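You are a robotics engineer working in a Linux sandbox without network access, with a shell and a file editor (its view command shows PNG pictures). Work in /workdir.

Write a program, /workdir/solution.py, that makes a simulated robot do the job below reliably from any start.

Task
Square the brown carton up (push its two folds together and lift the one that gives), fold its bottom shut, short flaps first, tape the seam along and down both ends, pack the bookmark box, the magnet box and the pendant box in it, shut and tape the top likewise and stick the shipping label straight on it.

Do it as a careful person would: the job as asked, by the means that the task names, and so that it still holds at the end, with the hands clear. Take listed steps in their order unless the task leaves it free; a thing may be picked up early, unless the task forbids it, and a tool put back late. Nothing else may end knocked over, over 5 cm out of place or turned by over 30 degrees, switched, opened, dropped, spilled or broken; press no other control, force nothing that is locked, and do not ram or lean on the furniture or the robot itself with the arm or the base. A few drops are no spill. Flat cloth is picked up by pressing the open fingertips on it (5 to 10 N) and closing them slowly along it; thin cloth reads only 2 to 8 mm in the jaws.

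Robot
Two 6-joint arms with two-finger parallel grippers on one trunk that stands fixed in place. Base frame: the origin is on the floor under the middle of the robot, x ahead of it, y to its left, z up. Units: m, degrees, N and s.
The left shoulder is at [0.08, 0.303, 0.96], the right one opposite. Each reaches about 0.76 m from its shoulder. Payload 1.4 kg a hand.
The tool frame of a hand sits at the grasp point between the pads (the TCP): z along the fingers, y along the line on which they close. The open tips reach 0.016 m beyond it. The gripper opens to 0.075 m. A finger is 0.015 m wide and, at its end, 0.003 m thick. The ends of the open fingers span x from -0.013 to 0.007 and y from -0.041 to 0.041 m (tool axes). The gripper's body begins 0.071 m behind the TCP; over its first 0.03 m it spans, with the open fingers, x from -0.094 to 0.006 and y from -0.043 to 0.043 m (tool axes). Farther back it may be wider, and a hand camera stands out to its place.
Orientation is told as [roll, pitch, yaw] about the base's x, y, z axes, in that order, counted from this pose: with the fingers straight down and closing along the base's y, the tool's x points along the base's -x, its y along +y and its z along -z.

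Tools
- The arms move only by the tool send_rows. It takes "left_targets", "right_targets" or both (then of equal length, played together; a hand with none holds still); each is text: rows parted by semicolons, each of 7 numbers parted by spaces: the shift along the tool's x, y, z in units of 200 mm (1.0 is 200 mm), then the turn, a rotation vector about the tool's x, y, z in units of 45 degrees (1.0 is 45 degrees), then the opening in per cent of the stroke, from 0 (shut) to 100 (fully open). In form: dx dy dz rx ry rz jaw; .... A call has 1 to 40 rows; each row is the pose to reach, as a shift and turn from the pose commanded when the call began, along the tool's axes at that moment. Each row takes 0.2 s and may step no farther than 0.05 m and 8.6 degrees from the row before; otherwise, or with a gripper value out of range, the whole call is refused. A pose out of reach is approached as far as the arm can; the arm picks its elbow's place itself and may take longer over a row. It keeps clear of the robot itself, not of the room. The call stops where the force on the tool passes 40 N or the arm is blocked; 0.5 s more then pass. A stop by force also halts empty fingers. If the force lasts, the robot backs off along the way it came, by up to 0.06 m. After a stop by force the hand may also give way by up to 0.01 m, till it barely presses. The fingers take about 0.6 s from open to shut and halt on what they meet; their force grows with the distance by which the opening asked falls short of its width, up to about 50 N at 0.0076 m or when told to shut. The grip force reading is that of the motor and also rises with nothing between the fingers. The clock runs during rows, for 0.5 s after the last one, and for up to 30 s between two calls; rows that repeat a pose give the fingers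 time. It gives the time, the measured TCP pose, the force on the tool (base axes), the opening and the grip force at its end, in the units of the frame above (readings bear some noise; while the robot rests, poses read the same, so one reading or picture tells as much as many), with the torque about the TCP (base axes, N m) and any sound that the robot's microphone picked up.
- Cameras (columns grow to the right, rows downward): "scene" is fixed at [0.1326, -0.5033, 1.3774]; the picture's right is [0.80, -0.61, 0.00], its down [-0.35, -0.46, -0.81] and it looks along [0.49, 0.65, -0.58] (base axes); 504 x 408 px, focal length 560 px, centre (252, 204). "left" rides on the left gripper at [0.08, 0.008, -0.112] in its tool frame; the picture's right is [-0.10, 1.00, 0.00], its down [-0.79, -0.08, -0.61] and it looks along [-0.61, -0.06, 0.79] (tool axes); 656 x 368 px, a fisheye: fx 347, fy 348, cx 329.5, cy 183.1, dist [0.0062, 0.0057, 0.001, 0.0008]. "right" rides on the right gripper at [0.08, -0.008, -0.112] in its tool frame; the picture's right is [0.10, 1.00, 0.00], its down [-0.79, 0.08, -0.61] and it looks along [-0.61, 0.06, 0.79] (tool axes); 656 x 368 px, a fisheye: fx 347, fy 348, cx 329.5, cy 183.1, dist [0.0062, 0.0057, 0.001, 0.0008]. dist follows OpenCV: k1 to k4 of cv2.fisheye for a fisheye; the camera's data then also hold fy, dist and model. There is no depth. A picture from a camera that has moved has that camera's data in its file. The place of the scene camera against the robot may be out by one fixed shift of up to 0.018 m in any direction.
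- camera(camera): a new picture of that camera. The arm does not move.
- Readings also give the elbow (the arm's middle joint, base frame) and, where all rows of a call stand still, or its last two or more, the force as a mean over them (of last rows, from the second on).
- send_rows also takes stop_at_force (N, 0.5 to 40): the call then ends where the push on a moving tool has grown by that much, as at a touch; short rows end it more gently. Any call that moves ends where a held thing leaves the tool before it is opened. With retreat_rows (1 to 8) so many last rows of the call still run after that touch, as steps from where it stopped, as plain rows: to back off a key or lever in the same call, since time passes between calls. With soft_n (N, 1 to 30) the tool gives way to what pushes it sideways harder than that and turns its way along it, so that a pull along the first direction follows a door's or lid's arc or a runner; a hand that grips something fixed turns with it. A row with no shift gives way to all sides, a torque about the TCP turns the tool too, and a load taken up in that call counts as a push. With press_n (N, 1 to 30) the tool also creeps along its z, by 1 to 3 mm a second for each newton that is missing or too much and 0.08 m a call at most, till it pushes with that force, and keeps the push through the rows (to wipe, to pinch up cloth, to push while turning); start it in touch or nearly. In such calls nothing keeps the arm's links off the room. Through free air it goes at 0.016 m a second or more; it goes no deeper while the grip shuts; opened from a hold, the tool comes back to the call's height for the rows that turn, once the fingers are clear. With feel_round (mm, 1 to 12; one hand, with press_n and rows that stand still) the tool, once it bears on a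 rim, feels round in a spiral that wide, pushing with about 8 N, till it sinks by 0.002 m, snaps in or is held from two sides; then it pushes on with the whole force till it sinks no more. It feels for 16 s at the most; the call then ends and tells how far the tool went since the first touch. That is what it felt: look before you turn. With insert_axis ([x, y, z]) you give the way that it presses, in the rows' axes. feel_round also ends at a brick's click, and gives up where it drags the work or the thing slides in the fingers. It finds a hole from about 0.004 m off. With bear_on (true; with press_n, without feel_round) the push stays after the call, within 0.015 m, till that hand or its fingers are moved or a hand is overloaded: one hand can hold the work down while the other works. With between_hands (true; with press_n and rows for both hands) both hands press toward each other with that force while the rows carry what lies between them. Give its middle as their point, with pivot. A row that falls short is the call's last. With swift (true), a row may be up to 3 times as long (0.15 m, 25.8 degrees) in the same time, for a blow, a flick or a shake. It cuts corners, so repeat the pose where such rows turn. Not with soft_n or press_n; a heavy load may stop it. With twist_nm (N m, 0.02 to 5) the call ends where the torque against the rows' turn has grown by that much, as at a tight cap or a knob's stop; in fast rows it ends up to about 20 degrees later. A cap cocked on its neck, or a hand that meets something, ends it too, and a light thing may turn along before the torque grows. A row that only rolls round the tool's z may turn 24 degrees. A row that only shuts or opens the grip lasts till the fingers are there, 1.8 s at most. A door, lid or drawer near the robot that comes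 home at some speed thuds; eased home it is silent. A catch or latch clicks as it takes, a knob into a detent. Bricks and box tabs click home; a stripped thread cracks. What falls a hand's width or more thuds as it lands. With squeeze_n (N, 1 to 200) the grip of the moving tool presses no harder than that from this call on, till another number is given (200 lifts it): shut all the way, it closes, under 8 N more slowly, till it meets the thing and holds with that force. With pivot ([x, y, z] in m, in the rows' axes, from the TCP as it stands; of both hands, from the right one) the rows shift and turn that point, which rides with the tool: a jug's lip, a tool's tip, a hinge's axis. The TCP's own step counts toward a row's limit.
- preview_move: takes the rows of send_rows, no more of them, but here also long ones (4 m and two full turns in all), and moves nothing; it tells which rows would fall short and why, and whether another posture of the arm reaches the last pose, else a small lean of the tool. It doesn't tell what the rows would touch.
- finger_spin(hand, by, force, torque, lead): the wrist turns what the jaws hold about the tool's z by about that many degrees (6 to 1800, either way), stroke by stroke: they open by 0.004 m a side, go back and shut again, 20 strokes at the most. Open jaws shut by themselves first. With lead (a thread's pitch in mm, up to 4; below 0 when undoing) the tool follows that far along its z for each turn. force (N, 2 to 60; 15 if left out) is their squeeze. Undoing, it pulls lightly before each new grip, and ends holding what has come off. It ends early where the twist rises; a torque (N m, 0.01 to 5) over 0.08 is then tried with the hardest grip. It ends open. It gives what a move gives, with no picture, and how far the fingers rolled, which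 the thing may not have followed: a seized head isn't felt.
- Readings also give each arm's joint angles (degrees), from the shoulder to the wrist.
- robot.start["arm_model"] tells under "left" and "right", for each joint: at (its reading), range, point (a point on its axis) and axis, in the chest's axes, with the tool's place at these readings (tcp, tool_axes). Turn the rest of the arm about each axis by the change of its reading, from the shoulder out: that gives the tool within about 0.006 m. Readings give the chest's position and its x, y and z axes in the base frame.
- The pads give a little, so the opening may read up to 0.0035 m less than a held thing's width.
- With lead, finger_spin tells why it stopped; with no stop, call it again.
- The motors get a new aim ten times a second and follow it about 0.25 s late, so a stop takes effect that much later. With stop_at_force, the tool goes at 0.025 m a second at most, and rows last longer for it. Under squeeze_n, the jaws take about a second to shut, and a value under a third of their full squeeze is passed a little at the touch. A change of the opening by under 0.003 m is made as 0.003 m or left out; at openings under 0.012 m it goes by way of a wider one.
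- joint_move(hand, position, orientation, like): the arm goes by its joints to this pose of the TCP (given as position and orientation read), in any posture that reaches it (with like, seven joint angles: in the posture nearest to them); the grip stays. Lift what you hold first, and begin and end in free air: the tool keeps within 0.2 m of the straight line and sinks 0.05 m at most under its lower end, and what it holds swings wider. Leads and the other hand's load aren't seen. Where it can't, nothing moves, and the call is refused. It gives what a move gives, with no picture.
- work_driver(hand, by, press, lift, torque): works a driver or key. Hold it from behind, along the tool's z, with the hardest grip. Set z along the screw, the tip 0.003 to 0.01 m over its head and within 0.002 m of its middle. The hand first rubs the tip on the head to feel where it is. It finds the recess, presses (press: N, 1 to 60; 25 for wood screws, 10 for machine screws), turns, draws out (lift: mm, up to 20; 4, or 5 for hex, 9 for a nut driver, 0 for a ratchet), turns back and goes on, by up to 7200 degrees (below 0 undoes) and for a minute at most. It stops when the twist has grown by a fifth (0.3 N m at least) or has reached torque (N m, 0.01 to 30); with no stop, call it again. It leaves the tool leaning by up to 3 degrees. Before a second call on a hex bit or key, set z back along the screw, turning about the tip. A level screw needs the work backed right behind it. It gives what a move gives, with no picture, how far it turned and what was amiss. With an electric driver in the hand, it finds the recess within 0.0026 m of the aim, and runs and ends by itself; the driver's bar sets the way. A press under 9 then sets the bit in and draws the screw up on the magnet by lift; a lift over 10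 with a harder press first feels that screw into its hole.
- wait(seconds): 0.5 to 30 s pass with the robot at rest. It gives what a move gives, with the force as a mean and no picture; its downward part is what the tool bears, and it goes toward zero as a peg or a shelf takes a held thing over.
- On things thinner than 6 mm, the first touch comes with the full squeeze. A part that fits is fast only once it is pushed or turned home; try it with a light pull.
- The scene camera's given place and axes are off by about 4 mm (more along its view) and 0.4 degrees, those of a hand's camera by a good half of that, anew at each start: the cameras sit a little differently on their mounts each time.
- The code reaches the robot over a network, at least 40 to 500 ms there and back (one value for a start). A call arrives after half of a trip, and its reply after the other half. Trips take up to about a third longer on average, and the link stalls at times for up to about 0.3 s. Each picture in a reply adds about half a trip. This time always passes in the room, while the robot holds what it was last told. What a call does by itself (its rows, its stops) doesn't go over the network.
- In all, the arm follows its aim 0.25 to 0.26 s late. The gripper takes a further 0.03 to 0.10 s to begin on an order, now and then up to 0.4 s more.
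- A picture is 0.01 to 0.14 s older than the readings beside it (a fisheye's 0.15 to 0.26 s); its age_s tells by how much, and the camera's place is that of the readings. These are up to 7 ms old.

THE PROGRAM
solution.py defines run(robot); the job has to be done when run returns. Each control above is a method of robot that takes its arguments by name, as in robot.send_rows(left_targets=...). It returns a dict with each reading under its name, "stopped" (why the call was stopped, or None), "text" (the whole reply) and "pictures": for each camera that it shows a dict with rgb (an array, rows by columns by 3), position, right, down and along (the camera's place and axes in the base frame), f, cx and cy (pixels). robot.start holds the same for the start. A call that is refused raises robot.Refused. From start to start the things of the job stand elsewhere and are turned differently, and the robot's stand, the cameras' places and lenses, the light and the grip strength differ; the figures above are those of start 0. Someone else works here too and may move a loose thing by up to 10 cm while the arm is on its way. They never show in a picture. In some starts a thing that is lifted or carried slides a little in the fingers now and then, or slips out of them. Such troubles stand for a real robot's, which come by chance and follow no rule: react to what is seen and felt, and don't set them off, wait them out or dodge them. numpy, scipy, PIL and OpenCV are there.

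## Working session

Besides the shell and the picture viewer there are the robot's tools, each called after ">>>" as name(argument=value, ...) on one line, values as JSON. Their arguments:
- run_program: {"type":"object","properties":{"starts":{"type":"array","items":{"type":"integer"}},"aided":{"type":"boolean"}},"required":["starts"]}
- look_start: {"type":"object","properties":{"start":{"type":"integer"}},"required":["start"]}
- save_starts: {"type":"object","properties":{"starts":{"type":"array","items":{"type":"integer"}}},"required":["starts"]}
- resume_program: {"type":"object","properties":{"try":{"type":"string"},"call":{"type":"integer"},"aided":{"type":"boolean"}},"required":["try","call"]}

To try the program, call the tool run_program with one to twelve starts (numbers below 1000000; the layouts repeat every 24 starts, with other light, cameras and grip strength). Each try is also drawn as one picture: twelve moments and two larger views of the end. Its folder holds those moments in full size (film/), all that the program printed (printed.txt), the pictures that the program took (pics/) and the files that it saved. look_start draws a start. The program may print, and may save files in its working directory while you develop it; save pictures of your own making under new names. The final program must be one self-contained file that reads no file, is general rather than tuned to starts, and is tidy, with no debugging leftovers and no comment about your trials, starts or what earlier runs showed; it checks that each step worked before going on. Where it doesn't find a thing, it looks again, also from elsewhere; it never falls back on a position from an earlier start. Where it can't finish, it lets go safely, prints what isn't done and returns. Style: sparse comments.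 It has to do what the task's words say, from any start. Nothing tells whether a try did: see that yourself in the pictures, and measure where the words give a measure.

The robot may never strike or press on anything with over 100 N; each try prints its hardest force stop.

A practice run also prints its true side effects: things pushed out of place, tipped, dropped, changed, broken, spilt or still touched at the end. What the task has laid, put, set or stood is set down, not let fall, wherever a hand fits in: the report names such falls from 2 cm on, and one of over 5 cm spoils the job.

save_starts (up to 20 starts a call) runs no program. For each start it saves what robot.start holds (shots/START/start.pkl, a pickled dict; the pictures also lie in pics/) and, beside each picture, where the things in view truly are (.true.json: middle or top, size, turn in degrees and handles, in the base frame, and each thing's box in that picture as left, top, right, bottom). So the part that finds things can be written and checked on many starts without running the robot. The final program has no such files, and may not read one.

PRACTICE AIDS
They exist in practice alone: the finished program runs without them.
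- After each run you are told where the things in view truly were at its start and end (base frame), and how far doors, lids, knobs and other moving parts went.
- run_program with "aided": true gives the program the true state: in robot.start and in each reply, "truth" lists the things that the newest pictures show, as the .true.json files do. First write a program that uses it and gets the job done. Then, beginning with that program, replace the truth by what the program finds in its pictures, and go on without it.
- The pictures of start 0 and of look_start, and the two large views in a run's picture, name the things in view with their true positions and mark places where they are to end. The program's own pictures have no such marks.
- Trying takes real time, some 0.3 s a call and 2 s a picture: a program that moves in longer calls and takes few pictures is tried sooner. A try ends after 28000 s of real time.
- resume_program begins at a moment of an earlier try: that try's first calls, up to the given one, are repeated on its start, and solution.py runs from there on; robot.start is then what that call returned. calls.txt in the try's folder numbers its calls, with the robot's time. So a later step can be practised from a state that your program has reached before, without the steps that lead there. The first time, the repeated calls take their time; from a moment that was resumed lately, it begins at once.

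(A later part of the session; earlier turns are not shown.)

View /workdir/v/m.png

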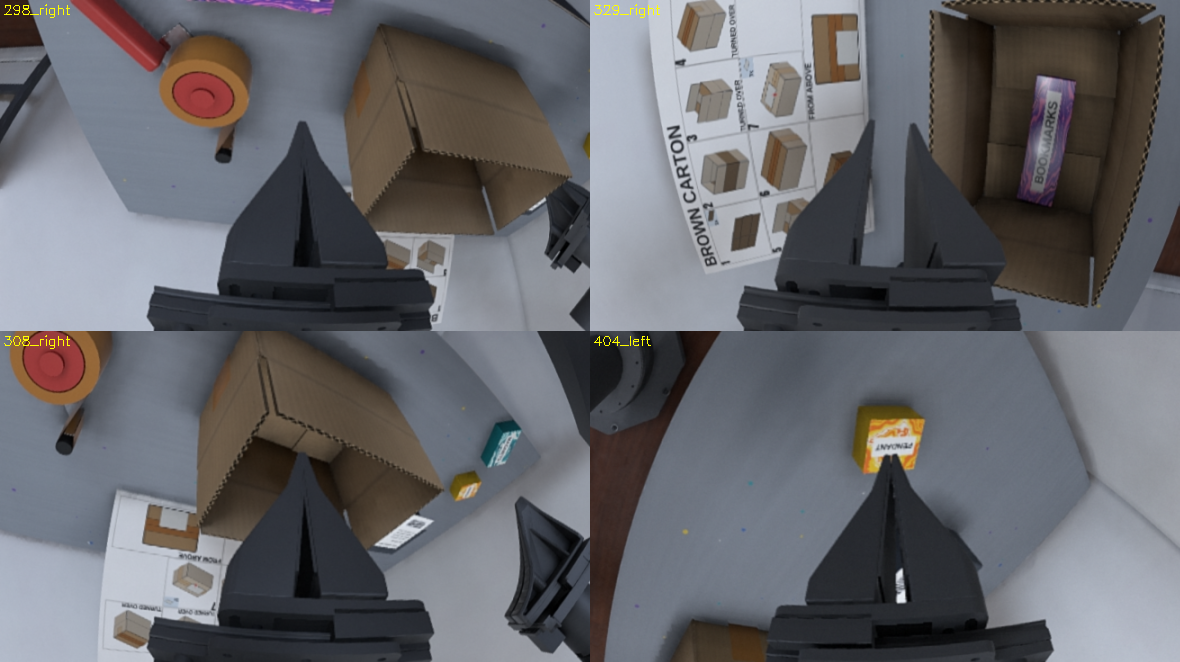

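```bash
cd /workdir && wc -l src/* dev.py && cat go.sh sl.sh && cat src/a_base.py src/b_arm.py
```

```text
   121 src/a_base.py
    90 src/b_arm.py
    84 src/c_cam.py
   134 src/d_rig.py
   112 src/e_space.py
   138 src/f_fit.py
   222 src/g_things.py
    97 src/h_calib.py
   148 src/i_poses.py
   236 src/j_place.py
   172 src/k_boxes.py
   187 src/l_gun.py
   415 src/m_job.py
   130 dev.py
  2286 total
#!/bin/bash
# go.sh [rundir tag [upto]]
cd /workdir
if [ -z "$1" ]; then A=""; else R=$(basename $(ls -d runs/$1_* | head -1)); [ -n "$4" ] && R=$1_start$4; A=",('$R','$2'),${3:-99}"; python3 -c "
import sys; sys.path.insert(0,'/workdir')
from dev import *
print('$R call',pickle.load(open('/workdir/runs/$R/state_$2.pkl','rb'))[0])"; fi
cat > solution.py <<E
import sys; sys.path.insert(0,'/workdir')
from dev import *
def run(robot):
    devrun(robot$A)
E
#!/bin/bash
# sl.sh RUN START [from-step] : compact log
cd /workdir; sed -n "/^-- ${3:-0} /,\$p" runs/$1_start$2/log.txt | grep -v "${X:-@@@}\|goal [1-7]\|'heard': 'rip\|'heard': 'snap\|      lW\|\[#.*([0-9]\|cpu \|calib\|/dev.py\|in attempt\|Traceback\|felt\|span" | sed 's/np.float64//g; s/  */ /g; s/ | [bmp] -\?[0-9].*gun/ gun/' | cut -c1-${W:-170} | tail -${T:-200}
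import math

import cv2
import numpy as np
from scipy.optimize import least_squares
from scipy.spatial.transform import Rotation

TABLE = 0.74
EX, EY, EZ = np.eye(3)
DOWN = np.diag([-1.0, 1.0, -1.0])
STROKE = 0.075
HANDS = ("left", "right")


class Failed(Exception):
    pass


class Slipped(Failed):
    pass


# ---------------------------------------------------------------- geometry

def vec(*a):
    return np.array(a, float)


def unit(v):
    v = np.asarray(v, float)
    return v / np.linalg.norm(v)


def norm(v):
    return float(np.linalg.norm(v))


def wrap(deg, period=360.0):
    return (deg + period / 2) % period - period / 2


def highest(entries):
    return max(entries, key=lambda entry: entry[0])


def sin(deg):
    return math.sin(math.radians(deg))


def cos(deg):
    return math.cos(math.radians(deg))


def heading(v):
    return math.degrees(math.atan2(v[1], v[0]))


def expm(w):
    return cv2.Rodrigues(np.asarray(w, float))[0]


def logm(R):
    return Rotation.from_matrix(R).as_rotvec()


def rot(axis, deg):
    return expm(unit(axis) * math.radians(deg))


def pose(p=(0, 0, 0), R=None):
    T = np.eye(4)
    T[:3, 3] = p
    if R is not None:
        T[:3, :3] = R
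    return T


def flat_pose(x, y, yaw, z=TABLE):
    return pose((x, y, z), rot(EZ, yaw))


def inv(T):
    return pose(-T[:3, :3].T @ T[:3, 3], T[:3, :3].T)


def apply(T, p):
    return np.asarray(p, float) @ T[:3, :3].T + T[:3, 3]


def shifted(T, d):
    return pose(T[:3, 3] + d, T[:3, :3])


def turned(T, point, axis, deg):
    R = rot(axis, deg)
    return pose(point + R @ (T[:3, 3] - point), R @ T[:3, :3])


def blend(A, B, s):
    w = logm(A[:3, :3].T @ B[:3, :3])
    return pose(A[:3, 3] + s * (B[:3, 3] - A[:3, 3]), A[:3, :3] @ expm(s * w))


def gap(A, B):
    c = (np.trace(A[:3, :3].T @ B[:3, :3]) - 1) / 2
    return norm(A[:3, 3] - B[:3, 3]), math.degrees(math.acos(min(1.0, max(-1.0, c))))


def aim(z, x):
    """Tool axes with the fingers along z and the camera's side toward x."""
    z = unit(z)
    x = unit(np.asarray(x, float) - np.dot(x, z) * z)
    return np.column_stack([x, np.cross(z, x), z])


def from_rpy(rpy):
    return Rotation.from_euler("xyz", rpy, degrees=True).as_matrix() @ DOWN


def to_rpy(R):
    return Rotation.from_matrix(R @ DOWN).as_euler("xyz", degrees=True)
# ---------------------------------------------------------------- arm kinematics

MIRROR = {"left": -1.0, "right": 1.0}
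LOW = vec(-148, -88, 2, -88, 2, -118)
HIGH = vec(173, 118, 175, 88, 178, 118)
SHOULDER_Z = 0.96
UPPER, FORE, WRIST = 0.264, math.hypot(0.245, 0.06), 0.074
FORE_BEND = math.atan2(0.245, 0.06)
WRIST_TO_TCP = vec(0.044, 0, 0.1663)
STIFFNESS = vec(300, 300, 300, 13.6, 13.6, 12)


def solve_arm(hand, T):
    """Joint angles for a tool pose and how far (degrees) they stay from the nearest limit."""
    s = MIRROR[hand]
    R = T[:3, :3]
    w = T[:3, 3] - R @ WRIST_TO_TCP - (0.06, -0.3 * s, SHOULDER_Z)
    a1 = math.atan2(w[1], w[0])
    c, n = math.cos(a1), math.sin(a1)
    M = np.array([[c, n, 0], [-n, c, 0], [0, 0, 1]]) @ R @ DOWN
    pitch = math.atan2(M[0, 2], M[2, 2])
    a5 = math.asin(max(-1.0, min(1.0, M[1, 2])))
    a6 = -math.atan2(M[1, 0], M[1, 1])
    r = math.hypot(w[0], w[1]) - 0.02 + WRIST * math.sin(pitch)
    z = w[2] + WRIST * math.cos(pitch)
    d = math.hypot(r, z)
    over = max(0.0, d - (UPPER + FORE - 1e-4))
    d = max(d - over, 0.03)
    inner = math.acos((UPPER ** 2 + d * d - FORE ** 2) / (2 * UPPER * d))
    bend = math.acos((d * d - UPPER ** 2 - FORE ** 2) / (2 * UPPER * FORE))
    a2 = math.atan2(r, z) - inner
    a3 = bend - FORE_BEND
    q = np.degrees([s * a1, a2, a3, pitch - a2 - a3, s * a5, s * a6]) + (0, 0, 90, 90, 90, 0)
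    q[3] = wrap(q[3])
    room = min((q - LOW).min(), (HIGH - q).min(), math.degrees(bend) - 15 - over * 500)
    return q, float(room)


def arm_frames(hand, q):
    """Poses of the upper arm, the forearm, the wrist's first link and the tool."""
    s = MIRROR[hand]
    R = rot(EZ, s * q[0])
    upper = pose(vec(0.06, -0.3 * s, SHOULDER_Z) + R @ (0.02, 0, 0), R @ rot(EY, q[1]))
    fore = upper @ pose((0, 0, UPPER), rot(EY, q[2] - 90))
    wrist = fore @ pose((0.245, 0, 0.06), rot(EY, q[3] - 90))
    R = rot(EX, -s * (q[4] - 90)) @ rot(EZ, -s * q[5]) @ DOWN
    return upper, fore, wrist, wrist @ pose(R @ WRIST_TO_TCP - (0, 0, WRIST), R)


def room(hand, *poses):
    return min(solve_arm(hand, T)[1] for T in poses)


def within_reach(hand, T):
    q, spare = solve_arm(hand, T)
    if spare >= 1:
        return T
    q = np.clip(q, LOW + 1, HIGH - 1)
    q[2] = max(q[2], 105 - math.degrees(FORE_BEND))
    return arm_frames(hand, q)[-1]


def jacobian(hand, q):
    """Columns: TCP shift (m) and turn (rad) for one radian of each joint."""
    T = arm_frames(hand, q)[-1]
    J = np.zeros((6, 6))
    for i in range(6):
        U = arm_frames(hand, q + 0.01 * np.eye(6)[i])[-1]
        J[:, i] = np.r_[U[:3, 3] - T[:3, 3], logm(U[:3, :3] @ T[:3, :3].T)] / math.radians(0.01)
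    return J


def levers(hand, q):
    """The lever (m) of the hand's weight about each joint, counted from a middle posture."""
    upper, fore, wrist, T = arm_frames(hand, q)
    knuckle = apply(wrist, (0, 0, -WRIST))
    axes = vec(EZ, upper[:3, 1], fore[:3, 1], wrist[:3, 1], -MIRROR[hand] * wrist[:3, 0], MIRROR[hand] * T[:3, 2])
    arms = apply(T, (-0.035, 0, -0.11)) - vec(knuckle, upper[:3, 3], fore[:3, 3], wrist[:3, 3], knuckle, knuckle)
    return axes[:, 1] * arms[:, 0] - axes[:, 0] * arms[:, 1] - (0, 0.35, 0.25, 0.05, 0, 0)


def pushing(hand, T, *loads):
    """The pose to ask for so that the soft arm stays at T while it exerts each (force, point)."""
    wrench = np.zeros(6)
    for load in loads:
        force, point = load if isinstance(load, tuple) else (load, T[:3, 3])
        wrench += np.r_[force, np.cross(point - T[:3, 3], force)]
    q = solve_arm(hand, T)[0]
    give = np.degrees(jacobian(hand, q).T @ wrench / STIFFNESS)
    return arm_frames(hand, q + give)[-1] @ inv(arm_frames(hand, q)[-1]) @ T
```

```bash
cd /workdir && cat src/c_cam.py src/d_rig.py src/e_space.py
```

```text
# ---------------------------------------------------------------- cameras

HUES = {"brown": (-60, 17, 0.3), "floor": (-29, 11, 0.4), "red": (-5, 14, 0.65), "tape": (-58, 12, 0.75),
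        "yellow": (-78, 11, 0.9), "purple": (52, 22, 0.45), "teal": (180, 25, 0.45)}


def sample(image, uv, outside=0.0):
    uv = np.asarray(uv, np.float32)
    flat = uv.reshape(len(uv), -1, 2)
    return cv2.remap(image, flat, None, cv2.INTER_LINEAR, borderValue=outside).reshape(uv.shape[:-1])


def filled(image, size):
    kernel = cv2.getStructuringElement(cv2.MORPH_ELLIPSE, (size | 1,) * 2)
    return cv2.morphologyEx(image.astype(np.float32), cv2.MORPH_CLOSE, kernel)


class View:
    """One picture with its lens and its camera's pose (x right, y down, z along)."""

    def __init__(self, data, cast=None):
        self.rgb = np.ascontiguousarray(data["rgb"], dtype=np.uint8)
        U, _, V = np.linalg.svd(np.column_stack([data["right"], data["down"], data["along"]]))
        self.T = pose(data["position"], U @ V)
        self.f = vec(data["f"], data.get("fy", data["f"]))
        self.c = vec(data["cx"], data["cy"])
        self.fisheye = data.get("model") == "fisheye"
        self.dist = np.asarray(data.get("dist", np.zeros(4)), float)
        self.hidden = np.zeros(self.rgb.shape[:2], np.float32)
        self.balance(cast)

    def balance(self, cast):
        """Hue, saturation and brightness, counted from the picture's greys."""
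        self.smooth = cv2.GaussianBlur(self.rgb.astype(np.float32), (0, 0), 0.8)
        logs = np.log(self.smooth + 8)
        tint, light = logs[..., ::2] - logs[..., 1:2], logs.mean(-1)
        some = tint[::4, ::4].reshape(-1, 2)
        self.cast = np.median(some, 0) if cast is None else cast
        for radius in (0.15, 0.1, 0.1):
            near = np.linalg.norm(some - self.cast, axis=1) < radius
            if near.sum() > 200:
                self.cast = np.median(some[near], 0)
        tint = tint - self.cast
        self.hue = np.degrees(np.arctan2(tint[..., 1], tint[..., 0]))
        self.saturation, self.light = np.hypot(tint[..., 0], tint[..., 1]), light

    def field(self, colour, close=0):
        """How much each pixel has of a colour, 0 to 1; close fills print of that many pixels."""
        if colour == "white":
            image = np.clip((self.light - np.percentile(self.light, 99)) / 1.2 + 1, 0, 1) * (self.saturation < 0.25)
        elif colour == "warm":
            image = self.smooth[..., 0] / math.exp(self.cast[0]) - self.smooth[..., 2] / math.exp(self.cast[1])
            image = image / max(20.0, np.percentile(image, 92))
        else:
            hue, width, full = HUES[colour]
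            image = np.clip((width - np.abs(wrap(self.hue - hue))) / 6 + 0.5, 0, 1) * np.minimum(self.saturation / full, 1)
        return filled(image, close)

    def hide_balls(self, balls):
        reach = np.linalg.norm(balls[:, :3] - self.T[:3, 3], axis=1)
        ahead = (balls[:, :3] - self.T[:3, 3]) @ self.T[:3, 2] > 0.02
        for uv, r in zip(self.project(balls[ahead, :3]), (self.f[0] * (balls[:, 3] + 0.008) / reach)[ahead]):
            cv2.circle(self.hidden, tuple(int(c) for c in uv), int(min(r * 1.15, 400)), 1.0, -1)

    def hide_hull(self, points):
        points = np.asarray(points)
        dense = np.vstack([points] + [(points + p) / 2 for p in points])
        hull = cv2.convexHull(np.clip(self.project(dense), -2000, 2000).astype(np.int32))
        cv2.fillConvexPoly(self.hidden, hull, 1.0)
        cv2.polylines(self.hidden, [hull], True, 1.0, 12)

    def bend(self, t):
        k, t2 = self.dist, t * t
        return t * (1 + t2 * (k[0] + t2 * (k[1] + t2 * (k[2] + t2 * k[3]))))

    def project(self, P, T=None):
        T = self.T if T is None else T
        Q = (np.asarray(P, float) - T[:3, 3]) @ T[:3, :3]
        if self.fisheye:
            r = np.maximum(np.hypot(Q[..., 0], Q[..., 1]), 1e-9)
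            scale = self.bend(np.minimum(np.arctan2(r, Q[..., 2]), 1.6)) / r
        else:
            scale = 1 / np.maximum(Q[..., 2], 1e-3)
        return Q[..., :2] * scale[..., None] * self.f + self.c
# ---------------------------------------------------------------- motion

class Rig:
    """Both arms, moved by absolute poses."""

    def __init__(self, robot):
        self.robot = robot
        self.cmd, self.asked, self.at, self.read, self.cast = {}, {}, {}, {}, {}
        self.offset = {h: np.zeros((2, 6)) for h in HANDS}
        self.mount = {c: np.eye(4) for c in HANDS + ("scene",)}
        self.held, self.heard = dict.fromkeys(HANDS, 0.0), ""
        self.take(robot.start)
        self.resync(*HANDS)
        self.jaw = {h: self.opening(h) for h in HANDS}

    def resync(self, *hands):
        for h in hands:
            self.cmd[h], self.asked[h] = self.at[h].copy(), self.read[h].copy()

    def corrected(self, hand, T, sign=1.0):
        """The true pose for a read one, or (sign -1) the pose to ask for."""
        q = solve_arm(hand, T)[0]
        fixed, sag = self.offset[hand]
        return arm_frames(hand, q + sign * (fixed + sag * levers(hand, q)))[-1] @ inv(arm_frames(hand, q)[-1]) @ T

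    def recount(self):
        self.cmd = {h: self.corrected(h, self.asked[h]) for h in HANDS}
        self.take(self.last)

    def take(self, reply):
        if "left_position" in reply:
            self.last = reply
            self.heard += str(reply.get("heard") or "")
            for h in HANDS:
                self.read[h] = pose(reply[h + "_position"], from_rpy(reply[h + "_orientation"]))
                self.at[h] = self.corrected(h, self.read[h])
        return reply

    def opening(self, hand):
        return float(self.last[hand + "_opening"])

    def check_grips(self):
        for h, width in self.held.items():
            if self.jaw[h] == 0 and self.opening(h) < max(width - 0.005, width / 3):
                self.held[h] = 0.0
                self.resync(*HANDS)
                raise Slipped(f"the {h} hand has lost its load")

    def force(self, hand):
        return np.array(self.last[hand + "_force"], float)

    def joints(self, hand):
        return np.delete(np.array(self.last[hand + "_joint angles"], float), 2)

    def look(self, camera, data=None):
        if data is None:
            data = self.robot.camera(camera=camera)["pictures"][camera]
        view = View(data, self.cast.get(camera))
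        self.cast.setdefault(camera, view.cast)
        view.name, view.given, view.read = camera, view.T.copy(), self.read.get(camera)
        if camera in HANDS:
            for part in hand_hulls(self.opening(camera)):
                view.hide_hull(apply(view.read, part))
        self.repose(view)
        for h in HANDS:
            if h != camera:
                view.hide_balls(arm_balls(h, self.at[h], self.opening(h)))
                view.hide_hull(apply(self.at[h], np.vstack(hand_hulls(self.opening(h)))))
        return view

    def repose(self, view):
        view.T = view.given @ self.mount[view.name]
        if view.name in HANDS:
            view.T = self.corrected(view.name, view.read) @ inv(view.read) @ view.T

    def wait(self, seconds):
        self.take(self.robot.wait(seconds=seconds))

    def play(self, tracks, **options):
        """Send per-hand lists of (pose, opening), one entry a row."""
        n = max(len(t) for t in tracks.values())
        tracks = {h: list(t) + [t[-1]] * (n - len(t)) for h, t in tracks.items()}
        size = math.ceil(n / math.ceil(n / 40))
        for first in range(0, n, size):
            args, ends = {}, {}
            for h, track in tracks.items():
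                rows, ask, back = [], self.asked[h], inv(self.asked[h])
                for T, jaw in track[first:first + size]:
                    if room(h, self.corrected(h, T, -1)) < 0: print("OUT OF REACH", h, solve_arm(h, T)[0].round())  # DEBUG
                    goal = within_reach(h, self.corrected(h, T, -1))
                    ask = blend(ask, goal, 1 / max(1.0, *np.divide(gap(ask, goal), (0.049, 8.5))))
                    D = back @ ask
                    row = [*D[:3, 3] / 0.2, *np.degrees(logm(D[:3, :3])) / 45, np.clip(jaw / STROKE * 100, 0, 100)]
                    rows.append(" ".join(f"{v:.5f}" for v in row))
                args[h + "_targets"], ends[h] = "; ".join(rows), (T, ask, jaw)
            reply = self.take(self.robot.send_rows(**args, **options))
            for h, end in ends.items():
                self.cmd[h], self.asked[h], self.jaw[h] = end
            self.check_grips()
            if reply["stopped"]:
                self.resync(*HANDS)
                return reply["stopped"]
            short = [h for h in HANDS if f"{h} hand out of reach" in reply["text"]]
            if short:
                self.resync(*short)
                return "out of reach"
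        return None

    def move(self, speed=0.12, turn=35.0, hold=0, jaw=None, options=None, **paths):
        """Lead hands through lists of poses; lists of equal length are kept in step."""
        paths = {h: [self.cmd[h]] + (p if isinstance(p, list) else [p]) for h, p in paths.items()}
        legs = max(len(p) for p in paths.values())
        paths = {h: p + [p[-1]] * (legs - len(p)) for h, p in paths.items()}
        cost = [0.0]
        for i in range(1, legs):
            gaps = np.array([gap(p[i - 1], p[i]) for p in paths.values()])
            cost.append(cost[-1] + max(1e-6, (gaps / (min(speed * 0.2, 0.045), min(turn * 0.2, 8.0))).max()))
        n = max(1, math.ceil(cost[-1]))
        marks = np.interp(np.arange(1, n + 1) * cost[-1] / n, cost, np.arange(legs))
        tracks = {}
        for h, p in paths.items():
            want = jaw.get(h, self.jaw[h]) if isinstance(jaw, dict) else self.jaw[h] if jaw is None else jaw
            tracks[h] = []
            for m in marks:
                i = min(int(m), legs - 2)
                tracks[h].append((blend(p[i], p[i + 1], m - i), want))
            tracks[h] += [tracks[h][-1]] * hold
        return self.play(tracks, **(options or {}))

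    def grip(self, hand, width, squeeze=None):
        options, self.held[hand] = {} if squeeze is None else {"squeeze_n": squeeze}, 0.0
        self.play({hand: [(self.cmd[hand], width)] * (3 if squeeze is None else 7)}, **options)
        self.held[hand] = self.opening(hand) if width == 0 else 0.0
        return self.opening(hand)
# ---------------------------------------------------------------- clearance

class Block:
    """An obstacle: a box with its pose and half sizes."""

    def __init__(self, T, half):
        self.T, self.half = T, np.asarray(half, float)

    def distance(self, points):
        d = np.abs((points - self.T[:3, 3]) @ self.T[:3, :3]) - self.half
        return np.linalg.norm(np.maximum(d, 0), axis=-1) + np.minimum(d.max(-1), 0)


def chain(a, b, n):
    return np.linspace(np.asarray(a, float), np.asarray(b, float), n)


def hand_balls(jaw):
    """Balls (x, y, z, radius) in tool axes that cover the hand behind its fingertips."""
    parts = [chain((-0.044, 0, -0.1, 0.03), (-0.044, 0, -0.17, 0.036), 4),
             chain((0, 0, -0.135, 0.008), (0.08, 0, -0.112, 0.018), 4)]
    for s in (-1, 1):
        inner, outer = s * (jaw / 2 + 0.003), s * (jaw / 2 + 0.017)
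        parts += [chain((0.004, inner, -0.005, 0.005), (0.003, outer, -0.058, 0.006), 4),
                  chain((-0.028, inner, -0.005, 0.004), (-0.048, inner, -0.027, 0.004), 2),
                  chain((-0.074, inner, -0.039, 0.004), (-0.102, inner, -0.05, 0.004), 2),
                  chain((-0.025, outer, -0.058, 0.006), (-0.1, outer, -0.058, 0.006), 4),
                  chain((-0.002, s * 0.037, -0.077, 0.009), (-0.088, s * 0.037, -0.077, 0.009), 5)]
    return np.vstack(parts)


def hand_hulls(jaw):
    """Corners of the two fingers and of the hand's body, in tool axes."""
    finger = vec((0.008, 0, 0.016), (-0.013, 0, 0.016), (0.008, 0.003, 0.016), (0.008, 0.022, -0.053),
                 (0.008, 0, -0.06), (-0.105, 0, -0.047), (-0.1, 0.022, -0.055)) + (0, jaw / 2, 0)
    body = [(x, y, z) for x in (-0.105, 0.008) for y in (-0.048, 0.048) for z in (-0.068, -0.1)]
    return finger, finger * (1, -1, 1), np.array(body)


def placed(T, balls):
    return np.column_stack([apply(T, balls[:, :3]), balls[:, 3]])


LINK_BALLS = (chain((0, 0, 0.05, 0.048), (0, 0, UPPER, 0.05), 5),
              np.vstack([chain((0, 0, 0.055, 0.048), (0.245, 0, 0.06, 0.042), 6)]),
              chain((0, 0, -0.07, 0.04), (0.06, 0, -0.07, 0.038), 3))


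def arm_balls(hand, T, jaw):
    links = arm_frames(hand, solve_arm(hand, T)[0])
    return np.vstack([placed(T, hand_balls(jaw))] + [placed(L, b) for L, b in zip(links, LINK_BALLS)])


def clearance(balls, blocks):
    gaps = [balls[:, 2] - TABLE] + [b.distance(balls[:, :3]) for b in blocks]
    return float((np.min(gaps, 0) - balls[:, 3]).min())


def apart(a, b):
    d = np.linalg.norm(a[:, None, :3] - b[None, :, :3], axis=-1)
    return float((d - a[:, None, 3] - b[None, :, 3]).min())


def other(hand):
    return HANDS[hand == "left"]


def joint_line(hand, qa, qb, step=4.0):
    n = max(1, math.ceil(np.abs(qb - qa).max() / step))
    return [arm_frames(hand, qa + (qb - qa) * i / n)[-1] for i in range(1, n + 1)]


def free_way(hand, start, goal, blocks, partner, load, jaw, margin=0.02):
    """Poses from start to goal that keep clear of the blocks and the other arm."""
    def gap_at(T):
        balls = np.vstack([arm_balls(hand, T, jaw), placed(T, tip_balls(jaw) if load is None else load)])
        return min(clearance(balls, blocks), apart(balls, partner) - 0.01)

    ends = [(T[:3, 3], gap_at(T) - 0.002) for T in (start, goal)]
    tight = min(5.0, room(hand, start, goal) - 0.2)

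    def slack(way, floor):
        worst = 1.0
        for T in way:
            need = min([margin] + [g + 0.3 * norm(T[:3, 3] - p) for p, g in ends])
            worst = min(worst, gap_at(T) - need, (room(hand, T) - tight) * 0.01)
            if worst < floor:
                break
        return worst

    qa, qb = solve_arm(hand, start)[0], solve_arm(hand, goal)[0]
    lifts = [vec(0, -a, b, 0, 0, 0) for a, b in ((10, 0), (20, 0), (25, 15), (35, 0), (45, 20))]
    plans = [[]] + [via for d in lifts for via in ([(qa + qb) / 2 + d], [qa + d], [qb + d], [qa + d, qb + d])]
    dice = np.random.default_rng(0)
    for _ in range(150):
        plans.append([q + lifts[dice.integers(4)] + dice.normal(0, 18, 6) for q in (qa, qb)])
    best = (-1.0, None)
    for via in plans:
        stops = [qa] + [np.clip(q, LOW + 6, HIGH - 6) for q in via] + [qb]
        way = [T for a, b in zip(stops, stops[1:]) for T in joint_line(hand, a, b)]
        score = slack(way, best[0])
        if score > best[0]:
            best = (score, way)
        if score >= 0:
            break
    if best[0] < -0.6 * margin:
        raise Failed(f"no free way for the {hand} hand")
    return best[1][:-1] + [goal]


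def tip_balls(jaw):
    return np.array([(-0.003, s * (jaw / 2 + 0.002), 0.008, 0.008) for s in (-1, 1)])
```

```bash
cd /workdir && cat src/f_fit.py src/g_things.py
```

```text
# ---------------------------------------------------------------- fitting shapes to pictures

GRID = 0.004


def level_map(views, fields, z, low, high):
    """Mean of the fields over the views on the level z, and how many views see each cell."""
    xs, ys = np.arange(low[0], high[0], GRID), np.arange(low[1], high[1], GRID)
    cells = np.stack([*np.meshgrid(xs, ys), np.full((len(ys), len(xs)), z)], -1)
    total, seen = np.zeros((2,) + cells.shape[:2], np.float32)
    for view, field in zip(views, fields):
        uv = view.project(cells)
        free = sample(view.hidden, uv, 1.0) < 0.01
        total += free * sample(field, uv)
        seen += free
    return total / np.maximum(seen, 1), seen, cells


def search(views, colour, z, stencil, size, yaws, near=None, spread=0.0):
    """The flat pose at which stencil(x, y) (1 in, -1 out, else 0) best matches a colour, and its score."""
    if near is None:
        low, high = vec(-0.05, -0.95), vec(0.95, 0.7)
    else:
        low, high = near[:2] - spread - size, near[:2] + spread + size
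    image, seen, cells = level_map(views, [v.field(colour, 5) for v in views], z, low, high)
    image = ((image - 0.4) * (seen > 0)).astype(np.float32)
    allowed = 1.0 if near is None else np.abs(cells[..., :2] - near[:2]).max(-1) <= spread
    x, y = np.meshgrid(*[np.arange(-round(size / GRID), round(size / GRID) + 1) * GRID] * 2)
    best = (0.0, None)
    for yaw in yaws:
        kernel = stencil(x * cos(yaw) + y * sin(yaw), y * cos(yaw) - x * sin(yaw)).astype(np.float32)
        kernel /= np.where(kernel > 0, kernel[kernel > 0].sum(), -kernel[kernel < 0].sum())
        score = cv2.filter2D(image, -1, kernel, borderType=cv2.BORDER_CONSTANT) * allowed
        cell = np.unravel_index(score.argmax(), score.shape)
        if score[cell] > best[0]:
            best = (float(score[cell]), flat_pose(*cells[cell][:2], yaw))
    return best[1], best[0]


def rectangle(x, y, half, rim=0.016):
    beyond = np.maximum(np.abs(x) - half[0], np.abs(y) - half[1])
    return (beyond < 0) * 1.0 - ((beyond > 0.004) & (beyond < 0.004 + rim))


def coverage(view, field, shrink):
    """A function that tells how well the hull of some points covers the field and nothing else."""
    weight = cv2.resize((field - 0.45) * (1 - view.hidden), None, fx=1 / shrink, fy=1 / shrink, interpolation=cv2.INTER_AREA)

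    def score(points):
        mask, uv = np.zeros(weight.shape, np.uint8), np.clip(view.project(points), -500, 1200)
        cv2.fillConvexPoly(mask, cv2.convexHull((((uv + 0.5) / shrink - 0.5) * 16).astype(np.int32)), 1, shift=4)
        return float(weight[mask > 0].sum())

    return score


def climb(score, x, moves):
    """The best score near x and where it is, by ever smaller moves."""
    best = score(x)
    for size in (4, 2, 1, 0.5):
        for _ in range(30):
            value, trial = highest((score(x + s * d), x + s * d) for s in (-size, size) for d in moves)
            if value <= best:
                break
            best, x = value, trial
    return best, x


def strand(a, b, *normals, step=0.006):
    """Rows (point, tangent, normal, second normal) along an edge, short of its ends."""
    a, b = np.asarray(a, float), np.asarray(b, float)
    n = max(3, int(norm(b - a) / step))
    return np.hstack([chain(a, b, n + 2)[1:-1], np.tile(np.r_[unit(b - a), normals[0], normals[-1]], (n, 1))])


def cuboid(low, high, step=0.006):
    rows, axes = [], np.eye(3)
    for k in range(3):
        i, j = (k + 1) % 3, (k + 2) % 3
        for si in (-1, 1):
            for sj in (-1, 1):
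                a, b = np.array(low, float), np.array(high, float)
                a[i] = b[i] = high[i] if si > 0 else low[i]
                a[j] = b[j] = high[j] if sj > 0 else low[j]
                rows.append(strand(a, b, si * axes[i], sj * axes[j], step=step))
    return np.vstack(rows)


def circle(centre, radius):
    out = np.array([(cos(a), sin(a), 0) for a in range(0, 360, 8)])
    return np.hstack([centre + radius * out, np.cross(EZ, out), out, out])


def trace(view, field, edges, T, reach, eye=None, groove=False):
    """Seek the outline's edges along their normals. Returns points, their pixels and normals, and the number tried."""
    eye = view.T if eye is None else eye
    toward = apply(np.linalg.inv(T), eye[:3, 3]) - edges[:, :3]
    facing = (toward * edges[:, 6:9]).sum(1) * (toward * edges[:, 9:]).sum(1)
    edges = edges[(facing < 0) | (edges[:, 6:9] == edges[:, 9:]).all(1)]
    if not len(edges):
        return np.zeros((0, 3)), np.zeros((0, 2)), np.zeros((0, 2)), 0
    uv, along, out = (view.project(apply(T, edges[:, :3] + 0.001 * d), eye)
                      for d in (0, edges[:, 3:6], edges[:, 6:9] + edges[:, 9:]))
    normal = (along - uv)[:, ::-1] * (1, -1)
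    normal *= np.sign((normal * (out - uv)).sum(1, keepdims=True)) / (np.linalg.norm(normal, axis=1, keepdims=True) + 1e-9)
    steps = np.arange(-reach, reach + 0.01, 0.25)
    spots = uv[:, None] + steps[None, :, None] * normal[:, None]
    value = {d: sample(field, spots + d * normal[:, None]) for d in (-3, -1, 0, 1, 3)}
    if groove:
        fall = np.minimum(value[-3], value[3]) - value[0]
    else:
        fall = value[-1] - value[1] + 0.25 * (value[-3] - value[3])
    free = sum(sample(view.hidden, spots + d * normal[:, None], 1.0) for d in (-3, 3)) < 0.01
    fall = fall * free
    at = (fall * (1 - 0.25 * np.abs(steps) / max(reach, 12))).argmax(1)
    rows = np.arange(len(at))
    good = (fall[rows, at] > 0.25) & (at > 0) & (at < len(steps) - 1)
    return edges[good, :3], spots[rows, at][good], normal[good], int(free[:, len(steps) // 2].sum())


def misfit(view, marks, T, eye=None):
    return ((view.project(apply(T, marks[0]), eye) - marks[1]) * marks[2]).sum(1)


def slid(T, x):
    """A pose on the table after a shift (mm) and a turn (degrees)."""
    return T @ flat_pose(x[0] * 0.001, x[1] * 0.001, x[2], 0)


def refine(views, fields, edges, T, reaches=(14, 8, 4, 3)):
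    """Slide and turn a pose on the table till its outline fits. Also gives the share of the outline that does."""
    x, errors, tried = np.zeros(3), np.zeros(0), 0
    for reach in reaches:
        marks = [trace(v, f, edges, slid(T, x), reach) for v, f in zip(views, fields)]
        fit = least_squares(lambda x: np.concatenate([misfit(v, m, slid(T, x)) for v, m in zip(views, marks)] + [x / 25]),
                            x, loss="cauchy", f_scale=max(1.0, reach / 4), max_nfev=25)
        x, errors, tried = fit.x, fit.fun[:-3], sum(m[3] for m in marks)
    return slid(T, x), float((np.abs(errors) < 2).sum() / max(tried, 25))
# ---------------------------------------------------------------- the things and how they are found

BOXES = {"bookmark": ("purple", vec(0.15, 0.045, 0.022)), "magnet": ("teal", vec(0.1, 0.052, 0.03)),
         "pendant": ("yellow", vec(0.054, 0.054, 0.034))}
LABEL_HALF, FEEDER_TOP = vec(0.057, 0.038), 0.075
HALF_L, HALF_W = 0.1135, 0.0785
FOLD_A, FOLD_B, FLAP_END = -0.11, 0.26, 0.126


def flat_edges():
    low, high = 0.0068, 0.0122
    rims = [strand((FOLD_B, -0.048, high), (FOLD_B, 0.048, high), EX), strand((FOLD_A, -0.048, low), (FOLD_A, 0.048, low), -EX)]
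    slots = []
    for s in (-1, 1):
        rims += [strand((FOLD_A, s * 0.1238, low), (0.04, s * 0.1238, high), s * EY),
                 strand((0.042, s * FLAP_END, high), (FOLD_B, s * FLAP_END, high), s * EY),
                 strand((0.258, s * 0.052, high), (0.258, s * 0.124, high), EX),
                 strand((-0.106, s * 0.052, low), (-0.106, s * 0.124, low), -EX)]
        slots.append(strand((0.04, s * 0.052, high), (0.04, s * 0.124, high), EX))
    return np.vstack(rims), np.vstack(slots)


FLAT_RIMS, FLAT_SLOTS = flat_edges()


def around(T, spread, step):
    return heading(T[:3, 0]) + np.arange(-spread, spread + 1, step)


def sharpest(views, point, count=3):
    """The views that see a point and its surroundings from nearest and steepest."""
    ring = point + np.array([(0, 0, 0)] + [(0.05 * cos(a), 0.05 * sin(a), 0) for a in range(0, 360, 45)])

    def merit(view):
        ray = view.T[:3, 3] - point
        return (1 - sample(view.hidden, view.project(ring), 1.0).mean()) ** 3 * ray[2] / norm(ray) ** 2

    return sorted(views, key=merit, reverse=True)[:count]


def pixels(view, T, length):
    return int(np.clip(view.f[0] * length / norm(view.T[:3, 3] - T[:3, 3]), 3, 31))


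def spot_flat(views, near=None, spread=0.0):
    middle = (FOLD_A + FOLD_B) / 2
    yaws = np.arange(-165, -15, 3) if near is None else around(near, 12, 2)
    T, score = search(views, "brown", TABLE + 0.01, lambda x, y: rectangle(x, y, (FOLD_B - middle, FLAP_END), 0.03),
                      0.26, yaws, None if near is None else apply(near, (middle, 0, 0)), spread)
    return T @ pose((-middle, 0, 0)) if score > 0.25 else None


def find_flat(views):
    T = spot_flat(views)
    if T is not None:
        T, share = refine(views, [v.field("warm") for v in views], FLAT_RIMS, T)
        return T if share > 0.45 else None


def box_field(view, colour, T):
    """A box's pixels: those of about its colour, and its print, which is brighter than the table round it."""
    ring = view.project(apply(T, [(r * cos(a), r * sin(a), 0) for r in (0.07, 0.1) for a in range(0, 360, 10)]))
    grey = (sample(view.saturation, ring) < 0.15) & (sample(view.hidden, ring, 1.0) < 0.01)
    table = np.median(sample(view.light, ring)[grey] if grey.any() else view.light)
    vivid = (np.abs(wrap(view.hue - HUES[colour][0])) < 40) * (view.saturation / HUES[colour][2] - 0.25) / 0.6
    return filled(np.clip(np.maximum(vivid, (view.light - table - 0.15) / 0.3), 0, 1), pixels(view, T, 0.01))


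def find_box(views, name, near=None, spread=0.14):
    colour, size = BOXES[name]
    T, score = search(views, colour, TABLE + size[2] * 0.8, lambda x, y: rectangle(x, y, size / 2), size[0] / 2 + 0.04,
                      np.arange(0, 90 if size[0] == size[1] else 180, 6), near, spread)
    if score < 0.2:
        return None
    views = sharpest(views, T[:3, 3])
    corners = size * np.array([(x, y, z) for x in (-0.5, 0, 0.5) for y in (-0.5, 0.5) for z in (0, 1)])
    starts = [vec(0, 0, yaw) for yaw in ((0, -30, 30) if size[0] == size[1] else (0,))]
    for some in (views, views[:1])[:len(views)]:
        fields = [box_field(v, colour, T) for v in some]
        covers = [coverage(v, f, 2) for v, f in zip(some, fields)]
        x = highest(climb(lambda x: sum(c(apply(slid(T, x), corners)) for c in covers), x, np.diag([3, 3, 2])) for x in starts)[1]
        found, share = refine(some, fields, cuboid(size * (-0.5, -0.5, 0), size * (0.5, 0.5, 1), 0.004), slid(T, x), (6, 4, 3))
        print(f"      box {name} {len(some)} {score:.2f} {x} {share:.2f}")  # DEBUG
        if share > 0.45:
            return found
    return None


INSIDE = np.array([(x, y, 0.035) for x in np.linspace(-0.1, 0.1, 21) for y in np.linspace(-0.065, 0.065, 14)])


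def box_area(view, name, C):
    """How much of a box's colour shows inside the carton, as a share of the box's top."""
    colour, size = BOXES[name]
    area = sample(view.field(colour, 9), view.project(apply(C, INSIDE))).sum() * 1e-4
    print(f"      inside {name} {area / (size[0] * size[1]):.2f}")  # DEBUG
    return area / (size[0] * size[1])


HUB = vec(0.037, 0.0075, 0.055)
GUN_EDGES = np.vstack([circle(HUB, 0.038), cuboid((-0.152, -0.0285, 0.013), (-0.03, -0.0075, 0.045))])
GUN_EDGES = GUN_EDGES[GUN_EDGES[:, 0] != -0.03]


def find_gun(views, near=None, spread=0.14):
    def stencil(x, y):
        hub, handle = np.hypot(x - HUB[0], y - HUB[1]), rectangle(x + 0.09, y + 0.018, (0.06, 0.011))
        return np.where(hub < 0.062, (hub < 0.036) * 0.6 - (hub > 0.043), handle)

    T, score = search(views, "red", TABLE + 0.048, stencil, 0.18, np.arange(-180, 180, 5), near, spread)
    if score < 0.25:
        return None
    views = sharpest(views, T[:3, 3])
    T, share = refine(views, [v.field("red", 3) for v in views], GUN_EDGES, T)
    return T if share > 0.4 else None


def find_label(views, near=None, spread=0.14):
    """The label's pose on the table below it; x runs from its free end into the feeder."""
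    def stencil(x, y):
        shape = rectangle(x, y, LABEL_HALF, 0.014)
        return shape * ((shape > 0) | (x > -0.025))

    T, score = search(views, "white", TABLE + FEEDER_TOP, stencil, 0.095, np.arange(-100, 101, 5), near, spread)
    if score < 0.4:
        return None
    (a, b), z = LABEL_HALF, FEEDER_TOP
    edges = np.vstack([strand((-0.03, s * b, z), (a, s * b, z), s * EY, step=0.004) for s in (-1, 1)]
                      + [strand((a, -b, z), (a, b, z), EX, step=0.004)])
    views = sharpest(views, T[:3, 3] + EZ * z)
    T, share = refine(views, [v.field("white", pixels(v, T, 0.012)) for v in views], edges, T, (10, 6, 3))
    return T if share > 0.5 else None


def white_at(view, point, size=0.02):
    """True if label paper shows round this point, else None."""
    around_it = point + np.stack([*np.meshgrid(*[np.linspace(-size, size, 11)] * 2), np.zeros((11, 11))], -1)
    return sample(view.field("white", 13), view.project(around_it)).mean() > 0.5 or None


def find_table_edge(views, flat):
    """A pose on the table's front edge with x pointing onto the table."""
    centre = apply(flat, (0.075, 0, 0))
    image, seen, cells = level_map(views, [v.field("floor") for v in views], TABLE, centre - 0.45, centre + 0.45)
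    points, floor = cells[seen > 0] - centre, image[seen > 0] > 0.4
    best = (0, None)
    for yaw in np.arange(-70, 71, 2.0):
        rows = np.round(points @ vec(cos(yaw), sin(yaw), 0) / GRID).astype(int) + 200
        count = np.bincount(rows, floor, 400)
        step = np.convolve(count, [-1] * 4 + [1] * 4, "same")
        if step.max() > best[0]:
            best = (step.max(), flat_pose(*centre[:2], yaw) @ pose(((step.argmax() - 200.5) * GRID, 0, 0)))
    return best[1] if best[0] > 60 else None


class Form:
    """A state of the opened carton: its outline, its tube's axis and where its walls lie on that."""

    def __init__(self, half_width, height, axis, walls, gable=0.0, limp=False):
        self.height, self.across, self.limp = height, 3 - axis, limp
        self.half = vec(HALF_L, half_width, (height + gable) / 2)
        edges = cuboid((-HALF_L, -half_width, 0), (HALF_L, half_width, height))
        on_walls = (edges[:, axis] > walls[0]) & (edges[:, axis] < walls[1])
        self.edges = edges[(edges[:, 3 + axis] == 0) & (edges[:, 2] < height - gable + 0.001) | on_walls]
        ridges = [(x, y, height + gable) for x in (-0.11, 0, 0.11) for y in (-0.016, 0.016)]
        self.hull = np.vstack([edges[::4, :3], ridges])

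    def placed(self, T, x):
        """The frame after a shift (mm), a turn and a shear (degrees), and a lift (mm)."""
        shear = np.eye(4)
        shear[0, self.across], shear[self.across, self.across] = sin(x[3] * self.limp), cos(x[3] * self.limp)
        return slid(T, x) @ pose((0, 0, x[4] * 0.001)) @ shear


TUBE = Form(FLAP_END, 2 * HALF_W, 1, (-0.05, 0.05), limp=True)
TALL = Form(HALF_W, 2 * FLAP_END, 2, (0.076, 0.177), limp=True)
UPTURNED, LYING = Form(HALF_W, 0.179, 2, (0.076, 0.177)), Form(0.0895, 2 * HALF_W, 1, (-0.013, 0.09))
OPEN, SHUT = Form(HALF_W, 0.179, 2, (0, 0.103)), Form(HALF_W, 0.106, 2, (0, 0.106))
AJAR = {UPTURNED: Form(HALF_W, 0.179, 2, (0.076, 0.17), 0.046), SHUT: Form(HALF_W, 0.106, 2, (0, 0.097), 0.046)}


TAILS = {UPTURNED: ((0, 0.169), (0, 0.141), EY), LYING: ((0.08, HALF_W), (0.052, HALF_W), EZ),
         OPEN: ((0, 0.01), (0, 0.038), EY), SHUT: ((0, 0.096), (0, 0.068), EY)}


def tail_line(form, hand):
    """Where the tape's tail lies on the hand's end wall: its two ends and the way across it."""
    a, b, across = TAILS[form]
    return (MIRROR[hand] * HALF_L, *a), (MIRROR[hand] * HALF_L, *b), across


def find_carton(view, form, near):
    """The opened carton's pose, its shear in degrees and the share of its outline that fits."""
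    field = view.field("brown", 5)
    cover = coverage(view, field, 4)
    moves = np.vstack([np.diag([8, 8, 3, 3, 0])[:4], (-4, 0, 0, 3, 0)])

    def overlap(x):
        return cover(apply(form.placed(near, x), form.hull)) - 0.5 * abs(x[3]) if abs(x[3]) <= 88 else -1e9

    def settle_on_edges(first):
        x = first
        for reach in (14, 8, 4, 3):
            marks, scale = trace(view, field, form.edges, form.placed(near, x), reach), max(1.0, reach / 4)
            x = least_squares(lambda x: np.r_[scale * np.arctan(misfit(view, marks, form.placed(near, x)) / scale),
                                              (x - first) / (10, 10, 4, 3, 1.2)], x, max_nfev=25).x
        return (np.abs(misfit(view, marks, form.placed(near, x))) < 2.5).sum() / max(marks[3], 50), x

    starts = [np.zeros(5)] + [vec(a, 0, 0, shear, 0) for a in (-80, 0) for shear in (35, 70) if form is TUBE]
    share, x = settle_on_edges(highest(climb(overlap, x, moves) for x in starts)[1])
    print(f"      fit {view.name} {x.round(1)} {share:.2f}")  # DEBUG
    return slid(near, x), x[3], share


def tape_share(view, C, a, b, across):
    """The share of a line on the carton that shows tape, which is more strongly coloured than the card beside it."""
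    uv = view.project(apply(C, chain(a, b, 15)[:, None] + np.outer((-0.042, -0.008, 0.008, 0.042), across)))
    strength, seen = sample(view.saturation, uv), sample(view.hidden, uv, 1.0).max(1) < 0.01
    card = max(0.25, np.median(strength[seen][:, ::3].max(1))) if seen.any() else 1.0
    shows = strength[:, 1:3].max(1) > 1.25 * card
    print(f"      tape {view.name} {(shows & seen).sum()}/{seen.sum()}", strength[seen].mean(0) if seen.any() else "")  # DEBUG
    return (shows & seen).sum() / max(seen.sum(), 5)
```

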